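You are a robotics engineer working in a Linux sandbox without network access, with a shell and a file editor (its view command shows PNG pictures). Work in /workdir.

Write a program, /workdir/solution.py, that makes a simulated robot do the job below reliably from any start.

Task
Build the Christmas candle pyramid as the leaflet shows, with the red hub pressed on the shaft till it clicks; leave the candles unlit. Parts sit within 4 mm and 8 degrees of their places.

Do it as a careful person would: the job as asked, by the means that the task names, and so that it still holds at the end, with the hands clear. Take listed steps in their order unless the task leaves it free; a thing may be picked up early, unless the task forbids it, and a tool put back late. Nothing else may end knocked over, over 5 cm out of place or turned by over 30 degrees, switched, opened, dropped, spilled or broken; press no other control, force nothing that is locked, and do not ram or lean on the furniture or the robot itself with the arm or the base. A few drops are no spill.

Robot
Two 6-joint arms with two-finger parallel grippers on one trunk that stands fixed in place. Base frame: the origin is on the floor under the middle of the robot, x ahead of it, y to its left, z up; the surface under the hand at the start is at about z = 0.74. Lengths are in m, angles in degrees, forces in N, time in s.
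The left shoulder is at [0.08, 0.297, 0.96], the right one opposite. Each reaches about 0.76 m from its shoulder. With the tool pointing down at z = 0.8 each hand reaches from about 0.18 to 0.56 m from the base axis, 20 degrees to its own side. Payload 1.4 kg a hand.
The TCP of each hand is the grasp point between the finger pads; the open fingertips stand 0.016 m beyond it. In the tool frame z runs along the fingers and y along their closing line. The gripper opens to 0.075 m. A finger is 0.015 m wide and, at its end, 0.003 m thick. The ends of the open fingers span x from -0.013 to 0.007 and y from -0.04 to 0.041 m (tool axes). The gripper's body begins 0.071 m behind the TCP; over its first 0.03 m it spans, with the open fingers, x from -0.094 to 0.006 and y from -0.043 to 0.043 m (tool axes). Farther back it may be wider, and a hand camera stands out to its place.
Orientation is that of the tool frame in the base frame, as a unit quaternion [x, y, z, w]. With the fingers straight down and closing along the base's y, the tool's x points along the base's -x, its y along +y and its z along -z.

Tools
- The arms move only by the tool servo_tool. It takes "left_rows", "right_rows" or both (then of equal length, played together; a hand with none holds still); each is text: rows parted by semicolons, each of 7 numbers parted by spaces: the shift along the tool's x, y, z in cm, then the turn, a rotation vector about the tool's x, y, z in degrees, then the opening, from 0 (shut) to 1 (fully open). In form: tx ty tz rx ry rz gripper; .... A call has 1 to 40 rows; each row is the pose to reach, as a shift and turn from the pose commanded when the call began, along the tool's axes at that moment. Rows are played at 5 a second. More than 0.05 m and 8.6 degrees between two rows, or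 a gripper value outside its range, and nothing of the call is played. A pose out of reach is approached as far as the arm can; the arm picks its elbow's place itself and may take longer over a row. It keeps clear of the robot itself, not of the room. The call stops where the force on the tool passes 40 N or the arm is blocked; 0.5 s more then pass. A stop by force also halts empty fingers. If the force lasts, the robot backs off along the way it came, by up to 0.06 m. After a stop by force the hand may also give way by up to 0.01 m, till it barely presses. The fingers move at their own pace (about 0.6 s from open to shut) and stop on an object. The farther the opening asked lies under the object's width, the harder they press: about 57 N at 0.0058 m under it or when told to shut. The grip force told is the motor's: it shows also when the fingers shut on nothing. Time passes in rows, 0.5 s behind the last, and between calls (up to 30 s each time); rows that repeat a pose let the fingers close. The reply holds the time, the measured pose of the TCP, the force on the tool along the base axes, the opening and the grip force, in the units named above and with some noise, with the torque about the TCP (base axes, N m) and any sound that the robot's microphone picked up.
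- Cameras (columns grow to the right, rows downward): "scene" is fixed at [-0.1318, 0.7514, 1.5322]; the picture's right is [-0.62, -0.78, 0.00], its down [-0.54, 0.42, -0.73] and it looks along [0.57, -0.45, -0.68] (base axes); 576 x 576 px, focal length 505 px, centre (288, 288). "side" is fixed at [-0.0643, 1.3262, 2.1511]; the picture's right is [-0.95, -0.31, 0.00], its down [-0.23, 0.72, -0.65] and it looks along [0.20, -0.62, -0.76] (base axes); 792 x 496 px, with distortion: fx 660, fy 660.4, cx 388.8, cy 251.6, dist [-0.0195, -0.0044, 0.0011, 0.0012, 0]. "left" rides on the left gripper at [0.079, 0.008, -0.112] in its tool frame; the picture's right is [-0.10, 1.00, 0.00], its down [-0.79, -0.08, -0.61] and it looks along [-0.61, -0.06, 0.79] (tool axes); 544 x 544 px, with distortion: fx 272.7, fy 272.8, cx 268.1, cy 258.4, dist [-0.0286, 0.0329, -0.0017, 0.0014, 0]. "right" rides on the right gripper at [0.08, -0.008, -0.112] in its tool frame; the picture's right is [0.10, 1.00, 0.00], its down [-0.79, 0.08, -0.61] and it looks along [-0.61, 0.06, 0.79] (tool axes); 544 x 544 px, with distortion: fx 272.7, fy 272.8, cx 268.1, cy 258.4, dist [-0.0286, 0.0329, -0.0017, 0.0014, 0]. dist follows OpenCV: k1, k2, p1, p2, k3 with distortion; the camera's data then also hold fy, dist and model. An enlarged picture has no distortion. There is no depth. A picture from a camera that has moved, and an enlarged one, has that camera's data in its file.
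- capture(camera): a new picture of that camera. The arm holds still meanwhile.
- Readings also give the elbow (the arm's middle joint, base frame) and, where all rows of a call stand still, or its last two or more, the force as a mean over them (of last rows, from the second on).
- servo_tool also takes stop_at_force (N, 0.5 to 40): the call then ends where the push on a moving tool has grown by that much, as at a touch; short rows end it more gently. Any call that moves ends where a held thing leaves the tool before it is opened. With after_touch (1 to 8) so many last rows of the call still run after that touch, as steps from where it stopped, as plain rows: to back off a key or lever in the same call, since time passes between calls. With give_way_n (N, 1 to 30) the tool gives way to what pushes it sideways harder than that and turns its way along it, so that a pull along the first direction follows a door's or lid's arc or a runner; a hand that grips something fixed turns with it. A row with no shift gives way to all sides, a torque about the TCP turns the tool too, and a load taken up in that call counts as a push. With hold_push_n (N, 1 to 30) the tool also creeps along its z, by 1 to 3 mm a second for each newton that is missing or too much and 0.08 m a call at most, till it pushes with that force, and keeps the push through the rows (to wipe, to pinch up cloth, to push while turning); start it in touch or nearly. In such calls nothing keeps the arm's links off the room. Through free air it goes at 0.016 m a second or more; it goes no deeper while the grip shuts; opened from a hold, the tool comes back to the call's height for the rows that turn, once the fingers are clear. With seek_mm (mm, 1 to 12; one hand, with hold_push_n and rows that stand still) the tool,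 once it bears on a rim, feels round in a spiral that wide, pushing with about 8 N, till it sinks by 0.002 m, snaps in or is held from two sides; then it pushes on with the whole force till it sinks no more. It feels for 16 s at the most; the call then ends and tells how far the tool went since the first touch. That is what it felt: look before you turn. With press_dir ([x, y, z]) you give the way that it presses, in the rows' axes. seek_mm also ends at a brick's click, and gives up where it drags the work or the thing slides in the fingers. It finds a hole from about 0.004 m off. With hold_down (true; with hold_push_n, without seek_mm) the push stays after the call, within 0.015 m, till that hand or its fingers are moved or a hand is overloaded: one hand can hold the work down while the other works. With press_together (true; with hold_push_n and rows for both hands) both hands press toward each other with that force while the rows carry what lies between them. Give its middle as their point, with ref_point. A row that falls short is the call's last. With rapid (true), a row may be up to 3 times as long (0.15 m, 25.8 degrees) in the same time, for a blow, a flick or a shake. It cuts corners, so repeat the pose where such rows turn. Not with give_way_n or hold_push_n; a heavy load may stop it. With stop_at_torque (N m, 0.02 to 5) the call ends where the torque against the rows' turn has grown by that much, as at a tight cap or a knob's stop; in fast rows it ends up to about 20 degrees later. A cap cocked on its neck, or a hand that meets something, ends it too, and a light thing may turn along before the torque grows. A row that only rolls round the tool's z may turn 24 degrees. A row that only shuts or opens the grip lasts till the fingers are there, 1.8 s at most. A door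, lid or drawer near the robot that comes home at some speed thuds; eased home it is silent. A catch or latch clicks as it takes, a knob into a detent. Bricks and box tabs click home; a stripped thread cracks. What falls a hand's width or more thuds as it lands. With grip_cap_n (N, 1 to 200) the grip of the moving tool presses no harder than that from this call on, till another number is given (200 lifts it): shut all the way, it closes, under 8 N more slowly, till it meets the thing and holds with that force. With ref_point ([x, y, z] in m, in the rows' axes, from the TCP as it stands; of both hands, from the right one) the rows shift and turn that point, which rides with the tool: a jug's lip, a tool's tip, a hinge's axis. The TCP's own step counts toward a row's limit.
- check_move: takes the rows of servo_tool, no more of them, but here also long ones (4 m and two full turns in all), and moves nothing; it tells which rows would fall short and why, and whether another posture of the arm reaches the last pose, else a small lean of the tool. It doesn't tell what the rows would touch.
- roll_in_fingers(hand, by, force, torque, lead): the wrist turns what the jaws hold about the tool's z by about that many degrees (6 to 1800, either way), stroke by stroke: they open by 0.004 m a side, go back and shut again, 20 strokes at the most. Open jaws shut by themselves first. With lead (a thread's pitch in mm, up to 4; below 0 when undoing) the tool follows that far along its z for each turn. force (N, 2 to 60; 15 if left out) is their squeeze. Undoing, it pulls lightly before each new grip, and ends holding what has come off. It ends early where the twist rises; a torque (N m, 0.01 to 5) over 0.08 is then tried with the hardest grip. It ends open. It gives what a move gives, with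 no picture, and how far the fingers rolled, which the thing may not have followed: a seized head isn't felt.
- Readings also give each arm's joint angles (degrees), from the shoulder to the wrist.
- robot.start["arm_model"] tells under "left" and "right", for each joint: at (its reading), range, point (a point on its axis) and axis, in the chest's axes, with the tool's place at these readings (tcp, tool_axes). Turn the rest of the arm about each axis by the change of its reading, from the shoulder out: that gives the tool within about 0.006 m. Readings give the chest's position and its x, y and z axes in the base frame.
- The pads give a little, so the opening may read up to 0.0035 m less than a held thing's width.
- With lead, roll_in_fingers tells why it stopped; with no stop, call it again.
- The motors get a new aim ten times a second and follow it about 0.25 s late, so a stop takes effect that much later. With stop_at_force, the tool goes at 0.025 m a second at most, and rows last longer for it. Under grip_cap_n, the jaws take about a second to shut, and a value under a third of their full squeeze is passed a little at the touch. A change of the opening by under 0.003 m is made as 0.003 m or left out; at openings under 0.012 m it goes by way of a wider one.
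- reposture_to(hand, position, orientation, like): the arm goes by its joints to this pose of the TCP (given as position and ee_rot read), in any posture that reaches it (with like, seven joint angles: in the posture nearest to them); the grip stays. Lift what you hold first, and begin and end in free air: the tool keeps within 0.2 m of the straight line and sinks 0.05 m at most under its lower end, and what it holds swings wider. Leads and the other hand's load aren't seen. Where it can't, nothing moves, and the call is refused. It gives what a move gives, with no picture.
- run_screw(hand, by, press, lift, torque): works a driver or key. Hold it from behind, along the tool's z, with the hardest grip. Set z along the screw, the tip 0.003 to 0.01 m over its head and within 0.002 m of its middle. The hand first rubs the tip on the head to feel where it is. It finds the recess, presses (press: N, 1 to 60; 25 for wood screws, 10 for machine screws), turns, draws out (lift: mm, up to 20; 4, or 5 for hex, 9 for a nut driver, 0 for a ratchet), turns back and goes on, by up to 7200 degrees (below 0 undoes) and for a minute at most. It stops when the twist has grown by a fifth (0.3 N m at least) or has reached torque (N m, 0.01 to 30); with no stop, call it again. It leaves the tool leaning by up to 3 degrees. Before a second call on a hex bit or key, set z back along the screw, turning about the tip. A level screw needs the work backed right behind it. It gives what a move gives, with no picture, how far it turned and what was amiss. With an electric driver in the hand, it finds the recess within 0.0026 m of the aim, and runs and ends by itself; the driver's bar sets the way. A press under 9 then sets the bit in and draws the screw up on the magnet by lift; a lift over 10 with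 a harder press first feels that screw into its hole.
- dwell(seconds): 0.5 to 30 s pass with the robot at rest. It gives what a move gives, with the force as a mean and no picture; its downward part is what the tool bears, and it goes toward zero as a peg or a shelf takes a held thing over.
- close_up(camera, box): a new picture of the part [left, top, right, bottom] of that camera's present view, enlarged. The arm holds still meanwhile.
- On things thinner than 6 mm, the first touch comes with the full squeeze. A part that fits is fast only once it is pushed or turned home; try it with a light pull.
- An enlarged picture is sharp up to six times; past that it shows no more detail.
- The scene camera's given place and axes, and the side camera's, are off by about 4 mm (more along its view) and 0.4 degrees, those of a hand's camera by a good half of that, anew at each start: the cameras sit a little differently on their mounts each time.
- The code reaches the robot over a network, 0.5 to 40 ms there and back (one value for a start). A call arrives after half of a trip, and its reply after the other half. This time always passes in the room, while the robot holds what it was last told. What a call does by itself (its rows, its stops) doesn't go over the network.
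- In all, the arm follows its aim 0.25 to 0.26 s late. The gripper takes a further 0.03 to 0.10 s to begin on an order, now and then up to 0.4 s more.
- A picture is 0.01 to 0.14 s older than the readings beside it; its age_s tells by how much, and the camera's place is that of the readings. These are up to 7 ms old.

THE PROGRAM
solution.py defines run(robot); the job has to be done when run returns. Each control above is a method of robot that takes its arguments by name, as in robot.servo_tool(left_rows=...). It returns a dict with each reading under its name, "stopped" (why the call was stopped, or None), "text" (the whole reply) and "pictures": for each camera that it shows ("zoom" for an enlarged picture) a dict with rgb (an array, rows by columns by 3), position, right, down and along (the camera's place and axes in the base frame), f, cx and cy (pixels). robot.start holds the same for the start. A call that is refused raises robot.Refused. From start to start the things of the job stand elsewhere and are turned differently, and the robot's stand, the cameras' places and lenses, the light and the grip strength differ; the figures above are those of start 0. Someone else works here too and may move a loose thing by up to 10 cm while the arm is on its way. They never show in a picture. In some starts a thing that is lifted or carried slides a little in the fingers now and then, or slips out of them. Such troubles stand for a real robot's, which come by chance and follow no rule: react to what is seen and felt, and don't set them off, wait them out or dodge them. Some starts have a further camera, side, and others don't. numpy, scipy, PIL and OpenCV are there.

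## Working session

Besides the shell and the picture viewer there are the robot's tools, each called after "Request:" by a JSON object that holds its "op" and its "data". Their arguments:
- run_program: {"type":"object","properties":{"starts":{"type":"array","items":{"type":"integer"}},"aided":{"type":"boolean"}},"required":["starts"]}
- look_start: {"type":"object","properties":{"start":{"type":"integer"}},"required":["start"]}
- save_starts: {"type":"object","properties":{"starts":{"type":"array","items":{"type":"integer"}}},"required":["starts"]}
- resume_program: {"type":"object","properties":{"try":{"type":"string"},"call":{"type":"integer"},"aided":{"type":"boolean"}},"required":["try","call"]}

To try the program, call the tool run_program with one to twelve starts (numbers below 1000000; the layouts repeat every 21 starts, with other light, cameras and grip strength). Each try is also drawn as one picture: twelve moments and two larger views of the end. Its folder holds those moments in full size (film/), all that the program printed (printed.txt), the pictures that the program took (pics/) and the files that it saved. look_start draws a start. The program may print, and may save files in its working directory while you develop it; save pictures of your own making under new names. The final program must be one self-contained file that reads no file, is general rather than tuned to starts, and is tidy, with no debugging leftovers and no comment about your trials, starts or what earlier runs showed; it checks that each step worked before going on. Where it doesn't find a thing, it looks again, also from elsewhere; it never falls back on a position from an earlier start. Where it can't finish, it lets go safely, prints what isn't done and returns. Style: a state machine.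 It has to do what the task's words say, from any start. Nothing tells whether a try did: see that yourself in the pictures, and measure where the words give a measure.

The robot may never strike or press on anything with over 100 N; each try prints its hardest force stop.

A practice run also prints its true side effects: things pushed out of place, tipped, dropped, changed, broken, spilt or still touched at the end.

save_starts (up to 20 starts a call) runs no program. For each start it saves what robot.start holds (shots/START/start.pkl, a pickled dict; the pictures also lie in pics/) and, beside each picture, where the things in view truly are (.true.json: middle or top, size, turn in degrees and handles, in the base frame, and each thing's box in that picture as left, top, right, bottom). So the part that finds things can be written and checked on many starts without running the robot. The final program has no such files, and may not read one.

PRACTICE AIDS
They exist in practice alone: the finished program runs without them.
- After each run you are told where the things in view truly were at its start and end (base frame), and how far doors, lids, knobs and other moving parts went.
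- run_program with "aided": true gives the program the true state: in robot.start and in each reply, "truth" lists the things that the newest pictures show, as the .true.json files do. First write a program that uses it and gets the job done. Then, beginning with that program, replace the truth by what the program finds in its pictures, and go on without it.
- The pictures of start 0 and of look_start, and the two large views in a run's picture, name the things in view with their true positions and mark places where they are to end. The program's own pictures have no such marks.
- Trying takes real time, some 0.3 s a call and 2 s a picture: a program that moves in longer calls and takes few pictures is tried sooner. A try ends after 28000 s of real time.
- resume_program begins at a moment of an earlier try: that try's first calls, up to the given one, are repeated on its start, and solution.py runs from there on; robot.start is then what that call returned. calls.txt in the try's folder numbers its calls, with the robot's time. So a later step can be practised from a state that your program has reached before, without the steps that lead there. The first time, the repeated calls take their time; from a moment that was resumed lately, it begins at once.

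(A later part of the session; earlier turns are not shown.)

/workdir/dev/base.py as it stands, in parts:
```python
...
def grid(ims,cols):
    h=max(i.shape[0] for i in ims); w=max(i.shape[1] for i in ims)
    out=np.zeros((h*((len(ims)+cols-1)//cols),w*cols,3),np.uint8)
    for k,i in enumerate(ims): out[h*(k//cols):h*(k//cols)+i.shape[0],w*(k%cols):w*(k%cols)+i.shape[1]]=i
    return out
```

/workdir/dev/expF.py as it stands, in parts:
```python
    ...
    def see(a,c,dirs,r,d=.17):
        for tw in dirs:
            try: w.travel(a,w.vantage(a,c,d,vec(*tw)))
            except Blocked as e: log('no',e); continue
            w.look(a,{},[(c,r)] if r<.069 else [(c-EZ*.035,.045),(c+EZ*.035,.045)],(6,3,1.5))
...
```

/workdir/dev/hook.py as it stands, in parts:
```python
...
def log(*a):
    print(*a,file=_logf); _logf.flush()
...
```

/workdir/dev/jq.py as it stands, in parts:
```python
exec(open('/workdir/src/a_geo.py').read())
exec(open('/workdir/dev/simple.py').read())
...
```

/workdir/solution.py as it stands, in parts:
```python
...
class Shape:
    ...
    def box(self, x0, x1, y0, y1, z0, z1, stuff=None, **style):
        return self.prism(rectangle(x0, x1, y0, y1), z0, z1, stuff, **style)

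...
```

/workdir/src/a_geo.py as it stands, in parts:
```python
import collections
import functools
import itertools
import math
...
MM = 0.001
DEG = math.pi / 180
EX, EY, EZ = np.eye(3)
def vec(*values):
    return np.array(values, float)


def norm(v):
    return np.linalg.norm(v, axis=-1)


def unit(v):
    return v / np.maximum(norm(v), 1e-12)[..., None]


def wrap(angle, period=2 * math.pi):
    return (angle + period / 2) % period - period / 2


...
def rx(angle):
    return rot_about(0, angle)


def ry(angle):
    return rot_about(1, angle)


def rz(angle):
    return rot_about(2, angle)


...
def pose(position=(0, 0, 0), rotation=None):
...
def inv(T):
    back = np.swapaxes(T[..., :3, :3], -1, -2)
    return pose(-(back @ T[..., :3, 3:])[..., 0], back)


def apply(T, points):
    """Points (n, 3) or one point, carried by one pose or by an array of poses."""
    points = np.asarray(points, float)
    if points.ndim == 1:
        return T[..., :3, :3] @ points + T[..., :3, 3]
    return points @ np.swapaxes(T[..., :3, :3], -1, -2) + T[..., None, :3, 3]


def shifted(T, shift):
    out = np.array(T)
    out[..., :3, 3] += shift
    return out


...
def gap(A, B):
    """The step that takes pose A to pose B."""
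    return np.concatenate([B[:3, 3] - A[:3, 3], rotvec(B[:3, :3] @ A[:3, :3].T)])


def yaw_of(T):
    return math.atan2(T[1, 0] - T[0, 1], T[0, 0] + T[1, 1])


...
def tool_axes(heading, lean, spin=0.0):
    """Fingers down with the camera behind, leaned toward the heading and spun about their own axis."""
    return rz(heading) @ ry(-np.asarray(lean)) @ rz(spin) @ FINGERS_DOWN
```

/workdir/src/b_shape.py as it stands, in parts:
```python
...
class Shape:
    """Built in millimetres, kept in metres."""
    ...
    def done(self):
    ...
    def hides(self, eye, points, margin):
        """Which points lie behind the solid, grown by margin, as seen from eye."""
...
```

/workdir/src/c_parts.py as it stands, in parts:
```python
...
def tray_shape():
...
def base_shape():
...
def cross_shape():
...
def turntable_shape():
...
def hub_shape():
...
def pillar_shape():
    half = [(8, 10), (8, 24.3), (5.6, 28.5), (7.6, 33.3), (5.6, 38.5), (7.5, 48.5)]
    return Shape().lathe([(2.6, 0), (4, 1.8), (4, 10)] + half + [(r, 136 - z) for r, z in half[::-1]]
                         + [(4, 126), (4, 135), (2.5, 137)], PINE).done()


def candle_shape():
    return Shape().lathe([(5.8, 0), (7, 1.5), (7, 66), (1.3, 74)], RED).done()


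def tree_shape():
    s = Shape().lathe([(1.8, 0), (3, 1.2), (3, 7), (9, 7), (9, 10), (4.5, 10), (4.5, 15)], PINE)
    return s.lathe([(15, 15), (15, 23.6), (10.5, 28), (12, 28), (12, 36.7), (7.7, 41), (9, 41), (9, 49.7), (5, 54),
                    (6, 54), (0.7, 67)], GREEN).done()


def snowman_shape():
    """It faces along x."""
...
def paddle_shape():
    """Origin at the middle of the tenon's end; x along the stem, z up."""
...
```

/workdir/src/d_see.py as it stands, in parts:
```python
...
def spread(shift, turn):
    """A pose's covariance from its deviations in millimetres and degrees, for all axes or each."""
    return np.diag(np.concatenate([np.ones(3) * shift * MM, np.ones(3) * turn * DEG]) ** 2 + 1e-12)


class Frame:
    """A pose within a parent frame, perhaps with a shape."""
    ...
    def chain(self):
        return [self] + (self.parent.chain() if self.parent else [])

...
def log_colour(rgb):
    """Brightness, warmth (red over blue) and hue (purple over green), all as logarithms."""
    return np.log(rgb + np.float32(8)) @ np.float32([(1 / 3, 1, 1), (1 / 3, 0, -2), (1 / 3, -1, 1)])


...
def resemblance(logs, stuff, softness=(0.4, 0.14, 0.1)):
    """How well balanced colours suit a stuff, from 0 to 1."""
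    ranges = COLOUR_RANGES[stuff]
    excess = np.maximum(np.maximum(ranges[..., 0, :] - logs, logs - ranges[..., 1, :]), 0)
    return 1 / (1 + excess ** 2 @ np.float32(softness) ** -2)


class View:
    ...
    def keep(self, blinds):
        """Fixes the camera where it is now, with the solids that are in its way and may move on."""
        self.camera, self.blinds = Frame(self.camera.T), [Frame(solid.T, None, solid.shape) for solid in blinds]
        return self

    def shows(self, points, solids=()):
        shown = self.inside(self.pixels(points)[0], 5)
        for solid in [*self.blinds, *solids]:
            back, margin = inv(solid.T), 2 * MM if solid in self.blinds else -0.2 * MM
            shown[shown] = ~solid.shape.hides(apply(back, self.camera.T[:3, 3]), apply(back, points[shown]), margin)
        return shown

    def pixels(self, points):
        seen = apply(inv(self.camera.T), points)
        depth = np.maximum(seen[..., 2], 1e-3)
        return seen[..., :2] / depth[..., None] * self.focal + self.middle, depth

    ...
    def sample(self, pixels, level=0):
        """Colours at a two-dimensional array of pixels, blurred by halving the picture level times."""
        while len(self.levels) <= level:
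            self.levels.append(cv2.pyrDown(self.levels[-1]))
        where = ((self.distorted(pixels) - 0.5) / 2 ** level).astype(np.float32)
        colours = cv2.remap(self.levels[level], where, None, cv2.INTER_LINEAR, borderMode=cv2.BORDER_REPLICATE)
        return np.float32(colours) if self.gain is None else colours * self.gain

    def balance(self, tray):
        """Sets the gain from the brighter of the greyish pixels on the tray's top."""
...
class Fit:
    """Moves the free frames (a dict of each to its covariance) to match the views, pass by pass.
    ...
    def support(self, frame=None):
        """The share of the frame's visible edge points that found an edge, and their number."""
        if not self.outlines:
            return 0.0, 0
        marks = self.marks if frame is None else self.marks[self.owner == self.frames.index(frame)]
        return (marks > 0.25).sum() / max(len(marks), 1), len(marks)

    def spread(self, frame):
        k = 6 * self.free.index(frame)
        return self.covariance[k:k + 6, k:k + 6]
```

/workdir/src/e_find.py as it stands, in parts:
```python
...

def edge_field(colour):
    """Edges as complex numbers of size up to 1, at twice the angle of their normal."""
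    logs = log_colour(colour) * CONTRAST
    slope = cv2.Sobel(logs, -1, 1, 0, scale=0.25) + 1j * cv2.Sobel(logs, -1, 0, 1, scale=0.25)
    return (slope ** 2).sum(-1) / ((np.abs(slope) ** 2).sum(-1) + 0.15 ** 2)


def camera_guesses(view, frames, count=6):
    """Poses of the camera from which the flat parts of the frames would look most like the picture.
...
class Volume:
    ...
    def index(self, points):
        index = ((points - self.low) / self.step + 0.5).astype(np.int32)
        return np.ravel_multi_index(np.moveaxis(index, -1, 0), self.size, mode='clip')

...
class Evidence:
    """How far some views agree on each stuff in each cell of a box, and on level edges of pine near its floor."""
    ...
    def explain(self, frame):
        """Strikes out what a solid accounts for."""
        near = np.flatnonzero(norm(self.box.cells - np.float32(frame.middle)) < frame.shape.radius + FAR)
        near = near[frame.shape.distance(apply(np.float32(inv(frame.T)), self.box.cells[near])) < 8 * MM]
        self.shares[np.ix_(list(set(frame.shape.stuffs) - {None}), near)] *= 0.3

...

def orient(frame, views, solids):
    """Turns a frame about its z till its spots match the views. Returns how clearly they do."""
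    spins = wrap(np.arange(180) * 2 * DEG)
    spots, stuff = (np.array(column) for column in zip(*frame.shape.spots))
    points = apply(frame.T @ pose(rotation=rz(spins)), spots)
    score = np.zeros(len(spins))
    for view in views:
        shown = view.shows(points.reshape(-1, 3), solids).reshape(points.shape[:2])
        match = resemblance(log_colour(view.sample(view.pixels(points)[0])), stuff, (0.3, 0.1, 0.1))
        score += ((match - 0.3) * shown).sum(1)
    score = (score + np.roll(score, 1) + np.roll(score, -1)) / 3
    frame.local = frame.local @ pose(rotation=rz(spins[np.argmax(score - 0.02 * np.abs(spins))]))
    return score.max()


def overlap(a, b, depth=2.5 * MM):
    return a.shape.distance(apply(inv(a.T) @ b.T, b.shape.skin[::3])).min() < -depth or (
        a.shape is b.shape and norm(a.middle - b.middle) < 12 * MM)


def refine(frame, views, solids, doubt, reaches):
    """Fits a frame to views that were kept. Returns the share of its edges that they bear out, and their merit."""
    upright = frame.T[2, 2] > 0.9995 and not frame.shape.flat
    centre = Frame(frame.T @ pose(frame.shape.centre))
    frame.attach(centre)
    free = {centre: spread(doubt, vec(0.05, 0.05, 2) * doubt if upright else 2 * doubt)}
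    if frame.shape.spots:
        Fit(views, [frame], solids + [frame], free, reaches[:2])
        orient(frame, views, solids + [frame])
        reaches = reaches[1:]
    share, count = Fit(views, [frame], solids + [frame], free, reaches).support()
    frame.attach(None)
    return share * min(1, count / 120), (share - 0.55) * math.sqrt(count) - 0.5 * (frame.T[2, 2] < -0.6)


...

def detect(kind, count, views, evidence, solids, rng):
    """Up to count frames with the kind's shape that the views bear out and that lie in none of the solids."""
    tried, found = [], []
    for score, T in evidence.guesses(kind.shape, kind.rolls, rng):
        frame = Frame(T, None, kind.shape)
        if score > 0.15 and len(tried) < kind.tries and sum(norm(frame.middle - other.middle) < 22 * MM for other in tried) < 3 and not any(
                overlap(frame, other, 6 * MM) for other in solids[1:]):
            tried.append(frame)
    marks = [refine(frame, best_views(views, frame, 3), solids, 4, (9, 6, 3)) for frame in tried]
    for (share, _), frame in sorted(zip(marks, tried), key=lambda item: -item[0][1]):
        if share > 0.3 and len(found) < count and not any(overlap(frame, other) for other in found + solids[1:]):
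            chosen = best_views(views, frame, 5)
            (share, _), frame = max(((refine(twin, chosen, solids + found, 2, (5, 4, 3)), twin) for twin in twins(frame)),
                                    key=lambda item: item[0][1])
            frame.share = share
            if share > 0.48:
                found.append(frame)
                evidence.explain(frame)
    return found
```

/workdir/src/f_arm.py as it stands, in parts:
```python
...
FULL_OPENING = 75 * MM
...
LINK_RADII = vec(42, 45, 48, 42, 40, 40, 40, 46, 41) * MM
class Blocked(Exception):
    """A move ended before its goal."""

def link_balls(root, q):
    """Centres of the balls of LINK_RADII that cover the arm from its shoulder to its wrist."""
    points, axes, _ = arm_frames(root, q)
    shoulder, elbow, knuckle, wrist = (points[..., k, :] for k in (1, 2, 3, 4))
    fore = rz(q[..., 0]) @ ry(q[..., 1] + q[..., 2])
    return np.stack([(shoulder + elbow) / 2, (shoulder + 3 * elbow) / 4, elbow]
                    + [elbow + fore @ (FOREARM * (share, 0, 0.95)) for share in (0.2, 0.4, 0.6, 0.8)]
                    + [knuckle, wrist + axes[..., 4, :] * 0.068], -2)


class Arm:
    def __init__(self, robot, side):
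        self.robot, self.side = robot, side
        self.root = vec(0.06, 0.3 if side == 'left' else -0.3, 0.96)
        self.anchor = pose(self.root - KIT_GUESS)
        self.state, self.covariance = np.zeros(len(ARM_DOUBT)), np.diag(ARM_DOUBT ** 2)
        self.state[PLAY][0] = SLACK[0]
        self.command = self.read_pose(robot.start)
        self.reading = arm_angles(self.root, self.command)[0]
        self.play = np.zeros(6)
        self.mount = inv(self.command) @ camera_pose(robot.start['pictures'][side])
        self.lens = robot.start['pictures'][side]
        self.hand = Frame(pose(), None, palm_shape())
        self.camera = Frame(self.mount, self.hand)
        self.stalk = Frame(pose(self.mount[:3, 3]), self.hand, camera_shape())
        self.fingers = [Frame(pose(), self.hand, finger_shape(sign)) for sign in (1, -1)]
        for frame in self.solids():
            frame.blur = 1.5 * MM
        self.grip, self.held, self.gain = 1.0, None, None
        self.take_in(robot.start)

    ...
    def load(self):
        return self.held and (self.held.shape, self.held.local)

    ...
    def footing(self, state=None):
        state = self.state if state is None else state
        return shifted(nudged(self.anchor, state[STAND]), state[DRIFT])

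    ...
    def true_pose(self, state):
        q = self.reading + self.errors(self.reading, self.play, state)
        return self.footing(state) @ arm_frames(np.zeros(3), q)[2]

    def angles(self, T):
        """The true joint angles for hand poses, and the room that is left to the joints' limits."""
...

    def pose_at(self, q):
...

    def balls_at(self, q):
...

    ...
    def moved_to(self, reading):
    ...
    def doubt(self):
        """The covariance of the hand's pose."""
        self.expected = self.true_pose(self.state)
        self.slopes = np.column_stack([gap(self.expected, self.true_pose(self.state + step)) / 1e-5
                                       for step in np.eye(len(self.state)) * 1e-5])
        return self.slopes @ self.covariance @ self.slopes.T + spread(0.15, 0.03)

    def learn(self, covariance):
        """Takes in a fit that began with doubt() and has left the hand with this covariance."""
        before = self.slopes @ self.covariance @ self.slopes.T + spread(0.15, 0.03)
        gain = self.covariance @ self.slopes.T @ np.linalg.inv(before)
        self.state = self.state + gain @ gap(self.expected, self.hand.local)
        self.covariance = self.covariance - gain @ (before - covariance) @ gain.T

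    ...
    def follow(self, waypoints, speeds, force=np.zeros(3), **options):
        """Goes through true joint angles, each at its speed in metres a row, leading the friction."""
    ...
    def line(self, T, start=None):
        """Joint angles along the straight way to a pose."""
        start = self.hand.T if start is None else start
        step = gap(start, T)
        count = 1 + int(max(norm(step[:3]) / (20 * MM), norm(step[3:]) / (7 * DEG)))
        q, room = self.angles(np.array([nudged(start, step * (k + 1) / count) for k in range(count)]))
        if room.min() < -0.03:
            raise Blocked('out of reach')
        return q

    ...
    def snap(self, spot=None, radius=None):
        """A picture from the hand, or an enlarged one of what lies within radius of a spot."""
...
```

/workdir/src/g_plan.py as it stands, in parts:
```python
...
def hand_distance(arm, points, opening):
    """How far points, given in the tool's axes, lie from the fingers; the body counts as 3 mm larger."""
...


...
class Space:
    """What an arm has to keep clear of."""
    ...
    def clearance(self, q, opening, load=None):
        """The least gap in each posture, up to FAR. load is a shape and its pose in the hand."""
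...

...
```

```bash
cd /workdir; cat > src/h_world.py <<'E'


# ---------------------------------------------------------------------------------------------
# The parts: how each may be held, and what is known of where it is.
# ---------------------------------------------------------------------------------------------

SPIN = 10 * DEG
SIGHT = ry(-16 * DEG) @ EZ
TILTS = np.concatenate([np.arange(-165, 0, 15), np.arange(0, 60, 6), np.arange(60, 181, 15)]) * DEG
WHOLE_KIT = vec(-0.33, -0.41), vec(0.14, 0.48)
STATIONS = {'left': [((-0.05, 0.03), (0, 0), 0), ((-0.19, 0.12), (0, 0.2), -0.6), ((-0.18, 0.32), (0, -0.1), 0.6),
                     ((0.02, 0.28), (0.2, 0), 0), ((-0.08, 0.2), (0.5, 0), 0), ((-0.2, 0.25), (0, 0.5), -1.2),
                     ((-0.19, -0.05), (0, -0.2), 0)],
            'right': [((-0.19, -0.3), (0, 0), 0), ((-0.17, -0.1), (0, 0), 0.6), ((0, -0.12), (0.3, 0), 0),
                      ((0, -0.3), (0.2, 0), -0.6), ((-0.14, -0.22), (0.4, 0.3), 0)]}


class Kind:
    """count: how many the kit has. rolls: the turns about x at which it may rest. peg: how deep it sits in its seat.
    period: the turn about z that leaves it as good as before. A hold is a spot, its width, how far it lies beyond
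    the TCP, a turn of the closing line about x, and how much less it is liked than the best. In mm and degrees."""

    def __init__(self, name, shape, count, rolls, peg, period, holds):
        self.name, self.shape, self.count, self.holds = name, shape, count, holds
        self.rolls, self.peg, self.period = vec(*rolls) * DEG, peg * MM, period * DEG
        self.tries = 80 if name in ('snowman', 'paddle') else 12 * count + 12
        self.round = self.period < 1.5 * SPIN
        self.spins = pose(rotation=rz(np.arange(1 if shape.flat else 36) * SPIN))
        self.likes = self.spins[::round(self.period / SPIN)]

    def prepare(self, arm):
        """Lists the poses of the hand, in the part's frame, in which only the pads meet the part."""
        grasps = []
        for (spot, width, depth, roll, cost), tilt in itertools.product(self.holds, TILTS):
            for flip in (0, math.pi) if self.shape.flat else (0,):
                axes = rx(roll * DEG) @ tool_axes(0, tilt, flip)
                G = self.spins @ pose(vec(*spot) * MM - axes @ vec(-2.5 - 0.2 * (9 - depth), 0, depth) * MM, axes)
                if hand_distance(arm, apply(inv(G[:9:2]), self.shape.skin), (width + 12) * MM).min() > 0.5 * MM:
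                    grasps.append((G, np.full(len(G), width * MM), np.full(len(G), cost * MM)))
        self.grasps, self.widths, self.costs = (np.concatenate(column) for column in zip(*grasps))


def make_kinds():
    def along(*holds):
        return [((0, 0, z), width, depth, 0, cost) for z, width, depth, cost in holds]

    stem = [((x, 0, 18.3), width, depth, roll, cost + (x > 30) + (depth > 9)) for x in (22, 38) for depth in (7, 11)
            for width, roll, cost in ((10, 0, 0), (10.7, 90, 1))]
    return {kind.name: kind for kind in (
        Kind('base', base_shape(), 1, [0], 0, 90, []),
        Kind('candle', candle_shape(), 4, [0, 0, 90], 12, 10, along((56, 14, 6, 0), (38, 14, 8, 0.5), (22, 14, 6, 1))),
        Kind('pillar', pillar_shape(), 4, [0, 0, 90], 10, 10, along((119, 16, 5, 0), (68, 15, 6, 0), (17, 16, 5, 1))),
        Kind('tree', tree_shape(), 2, [0, 103], 7, 10, along((32, 24, 8, 0), (20, 30, 7, 0.5), (45, 18, 9, 1))),
        Kind('hub', hub_shape(), 1, [0, 0, 90, 140], 16, 60, along((29, 14.4, 8, 0), (10, 57.4, 7, 2))),
        Kind('cross', cross_shape(), 1, [0, 0, 170], 11, 90, along((18, 27.4, 9, 0))),
        Kind('turntable', turntable_shape(), 1, [0, 0, 12, 109], 12, 10,
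             along((140, 8, 3, 0), (100, 8, 3, 0), (65, 8, 3, 0), (170, 5, 6, 3))),
        Kind('snowman', snowman_shape(), 1, [0, 94], 7, 360, along((44, 22, 7, 0), (19, 28, 7, 1))),
        Kind('paddle', paddle_shape(), 6, np.arange(5, 360, 15), 13, 360, stem))}


class Thing(Frame):
    """A part. Its covariance is in its parent's axes. For the snowman, facing gathers what tells its spin."""

    def __init__(self, kind):
        super().__init__(pose(), None, kind.shape)
        self.kind, self.seat, self.known, self.failures = kind, None, False, 0
        self.covariance, self.facing = spread(1.5, 1.5), np.zeros(len(SPINS))

    def attach(self, parent, covariance):
        super().attach(parent)
        self.covariance = covariance


class Seat:
    """A place of the leaflet, in the frame of the part that carries it."""

    def __init__(self, carrier, local):
        self.carrier, self.local = carrier, local

    @property
    def T(self):
        return self.carrier.T @ self.local

    def goal(self, thing):
        """The thing's pose in the seat that needs the least turn from its present one."""
        yaw, period = yaw_of(inv(self.T) @ thing.T), thing.kind.period
        return self.T @ pose(rotation=rz(yaw if thing.kind.round else round(yaw / period) * period))

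    def miss(self, thing):
        return gap(thing.T, self.goal(thing))


class World:
    def __init__(self, robot):
        self.kinds = make_kinds()
        self.tray = Frame(pose(), None, tray_shape())
        self.arms = [Arm(robot, 'left'), Arm(robot, 'right')]
        self.parts = [Thing(kind) for kind in self.kinds.values() for _ in range(kind.count)]
        self.unseen = Frame(pose(), None, Shape(grain=12).box(-120, 130, -390, 0, 180, 185).done())
        self.rng = np.random.default_rng(0)
        for kind in self.kinds.values():
            if kind.holds:
                kind.prepare(self.arms[0])

    @property
    def things(self):
        return [part for part in self.parts if part.known]

    def named(self, name):
        return [part for part in self.parts if part.kind.name == name]

    def other(self, arm):
        return self.arms[arm is self.arms[0]]

    def holder(self, thing):
        return next((arm for arm in self.arms if arm.held is thing), None)

    def riders(self, carrier):
        return [thing for thing in self.things if carrier in thing.chain()]

    def hands(self):
        return [solid for arm in self.arms for solid in arm.solids()]

    def solids(self):
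        return [self.tray] + self.things + self.hands()

    def space(self, arm, skip=(), alone=False):
        """Till the tall turntable has been found, the hands stay above it wherever it may be."""
        skip = list(skip) + self.riders(arm.hand) + (self.riders(self.other(arm).hand) if alone else [])
        return Space(arm, [self.tray] + [thing for thing in self.things if thing not in skip]
                     + [self.unseen] * (not self.things), None if alone else self.other(arm))

    # ----- looking

    def fit(self, arms, views, loose, reaches):
        """Corrects the hands' poses by the tray, and the loose things (each with how far it may have moved) with them."""
        free = {arm.hand: arm.doubt() for arm in arms} | {thing: thing.covariance + noise for thing, noise in loose.items()}
        fit = Fit(views, [self.tray] + list(loose), self.solids(), free, reaches)
        for arm in arms:
            arm.learn(fit.spread(arm.hand))
        for thing in loose:
            thing.covariance = fit.spread(thing)
        fit.views = views
        return fit

    def look(self, arms, loose, spot, radius, reaches, wide=2):
        """Enlarged pictures of a spot from each arm, and whole ones from so many of them."""
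        return self.fit(arms, [arm.snap() for arm in arms[:wide]] + [arm.snap(spot, radius) for arm in arms], loose, reaches)

    def locate(self, arm):
        """Finds the tray in one picture without a close guess. Returns whether it did."""
        view, best = arm.snap(), (0.62, None)
        view.gain = None
        Fit([view], arm.fingers, arm.solids(), {arm.camera: spread(2.5, 0.2)}, (6, 3, 1.5))
        arm.stalk.local = pose(arm.camera.local[:3, 3])
        for camera in camera_guesses(view, [self.tray]):
            arm.hand.local = camera @ inv(arm.camera.local)
            share, count = Fit([view], [self.tray], self.solids(), {arm.hand: spread(15, 2)}, (12, 8, 5, 2.5)).support()
            if count > 150 and share > best[0]:
                best = share, arm.hand.local
        found = best[1]
        if found is not None:
            arm.anchor = shifted(arm.anchor, (found - arm.true_pose(arm.state))[:3, 3] * (1, 1, 0))
            arm.doubt()
            arm.hand.local = found
            arm.learn(spread(3, 0.5))
            arm.gain = view.balance(self.tray)
            self.fit([arm], [view], {}, (5, 2.5, 1.5))
        arm.moved_to(arm.reading)
        return found is not None

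    def find_tray(self, arm):
        self.park(self.other(arm))
        for x, y in itertools.product((-0.13, -0.19, -0.07), (0, -0.07, 0.07)):
            self.travel(arm, self.vantage(arm, vec(x, y + (0.08 if arm.side == 'left' else -0.15), 0), 0.42, vec(0.3, 0, -1)))
            if self.locate(arm):
                return
        raise Blocked('the tray is not in sight')

    def tour(self, arm, stations, distance):
        """Views from above each station: a spot, the slant of the sight and the hand's spin."""
        views = []
        self.park(self.other(arm))
        for spot, slant, spin in stations:
            with contextlib.suppress(NoWay):
                self.travel(arm, self.vantage(arm, vec(*spot, 0), distance, vec(*slant, -1), spin))
                fit = self.look([arm], {}, vec(*spot, 0), distance / 2, (14, 7, 3.5, 1.5))
                if fit.support()[0] > 0.45:
                    views += [view.keep(self.hands() + [arm.held for arm in self.arms if arm.held]) for view in fit.views]
        return views

    def find(self, views, low, high, hints=()):
        """Looks in a box for the parts that aren't known, also at hints: pairs of a kind and a pose."""
        evidence = Evidence([view for view in views if view.dist is not None], low, high)
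        for thing in self.things:
            evidence.explain(thing)
        for kind in self.kinds.values():
            missing = [part for part in self.named(kind.name) if not part.known]
            if missing:
                solids = [thing for thing in self.things if not any(part in thing.chain() for part in missing)]
                guesses = [(1, T) for hint, T in hints if hint is kind] + evidence.guesses(kind.shape, kind.rolls, self.rng)
                for part, frame in zip(missing, detect(kind, len(missing), views, guesses, [self.tray] + solids)):
                    self.adopt(part, frame.T)
                    evidence.explain(part)
                    log('   found', kind.name, '%.2f' % frame.share, part.T[:3, 3] * 1000, 'tilt %.0f yaw %.0f' % (math.acos(min(1, part.T[2, 2])) / DEG, yaw_of(part.T) / DEG))

    def adopt(self, part, T):
        """Of the poses that look alike, takes the one nearest to the last. The base lies flat on the tray."""
        T = min(T @ part.kind.likes, key=lambda like: norm(gap(part.T, like)[3:])) if not part.kind.round else T
        part.known, part.parent, part.local, part.covariance = True, None, T, spread(1.5, 1.5)
        if not part.kind.holds:
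            part.local, part.covariance = pose(T[:3, 3] * (1, 1, 0), rz(yaw_of(T))), spread((1.5, 1.5, 0.1), (0.05, 0.05, 1))

    # ----- going places

    def travel(self, arm, q, opening=None):
        """Takes the arm, with what it holds, to a posture by a free way."""
        way = self.space(arm).way(arm.q, q, max(arm.width, opening or 0), arm.load())
        if way is None:
            raise NoWay('no free way')
        if opening is not None:
            arm.grip = opening / FULL_OPENING
        arm.follow([q for q in way for _ in range(2)][:-1], 30 * MM)

    def first_free(self, arm, q, margin, wish=None):
        space = self.space(arm)
        for some in np.array_split(q, 1 + len(q) // 12):
            for posture in some[space.clearance(some, arm.width, arm.load()) > margin]:
                if wish is None or wish(posture):
                    return posture
        raise NoWay('no free place for the hand')

    def park(self, arm):
        """Takes the arm out of the other's way."""
        side = np.sign(arm.root[1])
        q, room = arm.angles(arm.stand @ pose([(0.24, side * y, z) for z in (1.02, 1.06) for y in (0.38, 0.33, 0.28, 0.24, 0.2)],
                                              tool_axes(0, 8 * DEG)))
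        q = self.first_free(arm, q[room > 0], 15 * MM)
        if np.abs(q - arm.q).max() > 10 * DEG:
            self.travel(arm, q)

    def outlooks(self, arm, spot, distance):
        """Postures in which the hand's camera sees a spot above the fingers, their sights, spins and costs."""
        bearing = math.atan2(*(spot - arm.footing()[:3, 3])[1::-1])
        headings, leans, spins, stretch = (grid.ravel() for grid in np.meshgrid(
            bearing + np.arange(-60, 61, 20) * DEG, np.arange(-20, 71, 10) * DEG, np.arange(-90, 91, 30) * DEG, (1, 1.25, 1.6)))
        axes = tool_axes(headings, leans, spins)
        sight = axes @ SIGHT
        q, room = arm.angles(pose(spot - sight * distance * stretch[:, None] - axes @ arm.camera.local[:3, 3], axes))
        cost = stretch + 0.1 * np.abs(q[:, 4]) + 0.02 / np.maximum(room, 1e-3)
        return [column[room > 0.05] for column in (q, sight, spins, cost)]

    def vantage(self, arm, spot, distance, toward=-EZ, spin=0.0):
        """A free posture from which the hand's camera sees a spot, looking about that way."""
        q, sight, spins, cost = self.outlooks(arm, spot, distance)
        return self.first_free(arm, q[np.argsort(cost + norm(sight - unit(toward)) + 0.2 * np.abs(spins - spin))[:240]], 15 * MM)

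    def watch(self, worker, points, skip):
        """Brings the other hand's camera to see some points across the worker's line of sight. Returns the arms that see."""
        arm, spot = self.other(worker), points.mean(0)
        q, sight, spins, cost = self.outlooks(arm, spot, 0.27)
        across = np.abs(sight @ unit(spot - worker.camera.T[:3, 3]))
        solids = [solid for solid in self.things + worker.solids() if solid not in skip]

        def clear_view(posture):
            eye = apply(arm.pose_at(posture), arm.camera.local[:3, 3])
            rays = eye + (points - eye) * np.linspace(0, 1, 20)[:, None, None]
            hidden = (norm(rays[..., None, :] - worker.balls_at(worker.q)) < LINK_RADII).any((0, 2))
            for solid in solids:
                back = inv(solid.T)
                hidden |= solid.shape.hides(apply(back, eye), apply(back, points), 0.5 * MM)
            return hidden.mean() < 0.25

        try:
            order = np.argsort(0.6 * cost + 2 * across ** 2 + np.abs(sight[:, 2] + 0.6) + 0.05 * np.abs(spins))
            self.travel(arm, self.first_free(arm, q[order[:400]], 16 * MM, clear_view))
        except NoWay:
            return [worker]
        return [worker, arm]
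E
python3 - <<'E'
s=open('/workdir/src/a_geo.py').read()
s=s.replace("import collections\n","import collections\nimport contextlib\n")
open('/workdir/src/a_geo.py','w').write(s)
s=open('/workdir/src/f_arm.py').read()
s=s.replace('''def link_balls(''','''class NoWay(Blocked):
    """A move was not begun, as it would not have been safe."""


def link_balls(''')
s=s.replace("raise Blocked('out of reach')","raise NoWay('out of reach')")
s=s.replace('''        return self.slopes @ self.covariance @ self.slopes.T + spread(0.15, 0.03)

''','''        self.before = self.slopes @ self.covariance @ self.slopes.T + spread(0.15, 0.03) + spread(3, 0.6) * self.strain ** 2
        return self.before

''')
s=s.replace('''        before = self.slopes @ self.covariance @ self.slopes.T + spread(0.15, 0.03)
        gain = self.covariance @ self.slopes.T @ np.linalg.inv(before)''','''        gain = self.covariance @ self.slopes.T @ np.linalg.inv(self.before)''')
s=s.replace("gain @ (before - covariance) @ gain.T","gain @ (self.before - covariance) @ gain.T")
s=s.replace("self.grip, self.held, self.gain = 1.0, None, None","self.grip, self.held, self.gain, self.strain = 1.0, None, None, 0.0")
s=s.replace('''        """The covariance of the hand's pose."""''','''        """The covariance of the hand's pose. Under strain the arm bends by more than it reads."""''')
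open('/workdir/src/f_arm.py','w').write(s)
s=open('/workdir/src/e_find.py').read()
s=s.replace("def detect(kind, count, views, evidence, solids, rng):","def detect(kind, count, views, guesses, solids):")
s=s.replace("for score, T in evidence.guesses(kind.shape, kind.rolls, rng):","for score, T in guesses:")
s=s.replace("                evidence.explain(frame)\n","")
a=s.index("def orient("); b=s.index("def overlap(")
s=s[:a]+'''def spin_scores(T, spots, views, solids):
    """How well some spots of colour, in the frame T, match the views at each of the SPINS about its z."""
    places, stuff = (np.array(column) for column in zip(*spots))
    points = apply(T @ pose(rotation=rz(SPINS)), places)
    score = np.zeros(len(SPINS))
    for view in views:
        shown = view.shows(points.reshape(-1, 3), solids).reshape(points.shape[:2])
        match = resemblance(log_colour(view.sample(view.pixels(points)[0])), stuff, (0.3, 0.1, 0.1))
        score += ((match - 0.3) * shown).sum(1)
    return (score + np.roll(score, 1) + np.roll(score, -1)) / 3


def respin(frame, scores):
    """Turns a frame about its z to the best of the SPINS. Returns the scores as seen from there."""
    best = np.argmax(scores - 0.02 * np.abs(SPINS))
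    frame.local = frame.local @ pose(rotation=rz(SPINS[best]))
    return np.roll(scores, -best)


'''+s[b:]
s=s.replace("        orient(frame, views, solids + [frame])\n","        respin(frame, spin_scores(frame.T, frame.shape.spots, views, solids + [frame]))\n")
s=s.replace("def edge_field(colour):","SPINS = wrap(np.arange(180) * 2 * DEG)\n\n\ndef edge_field(colour):")
open('/workdir/src/e_find.py','w').write(s)
E
```

```text
(no output)
```

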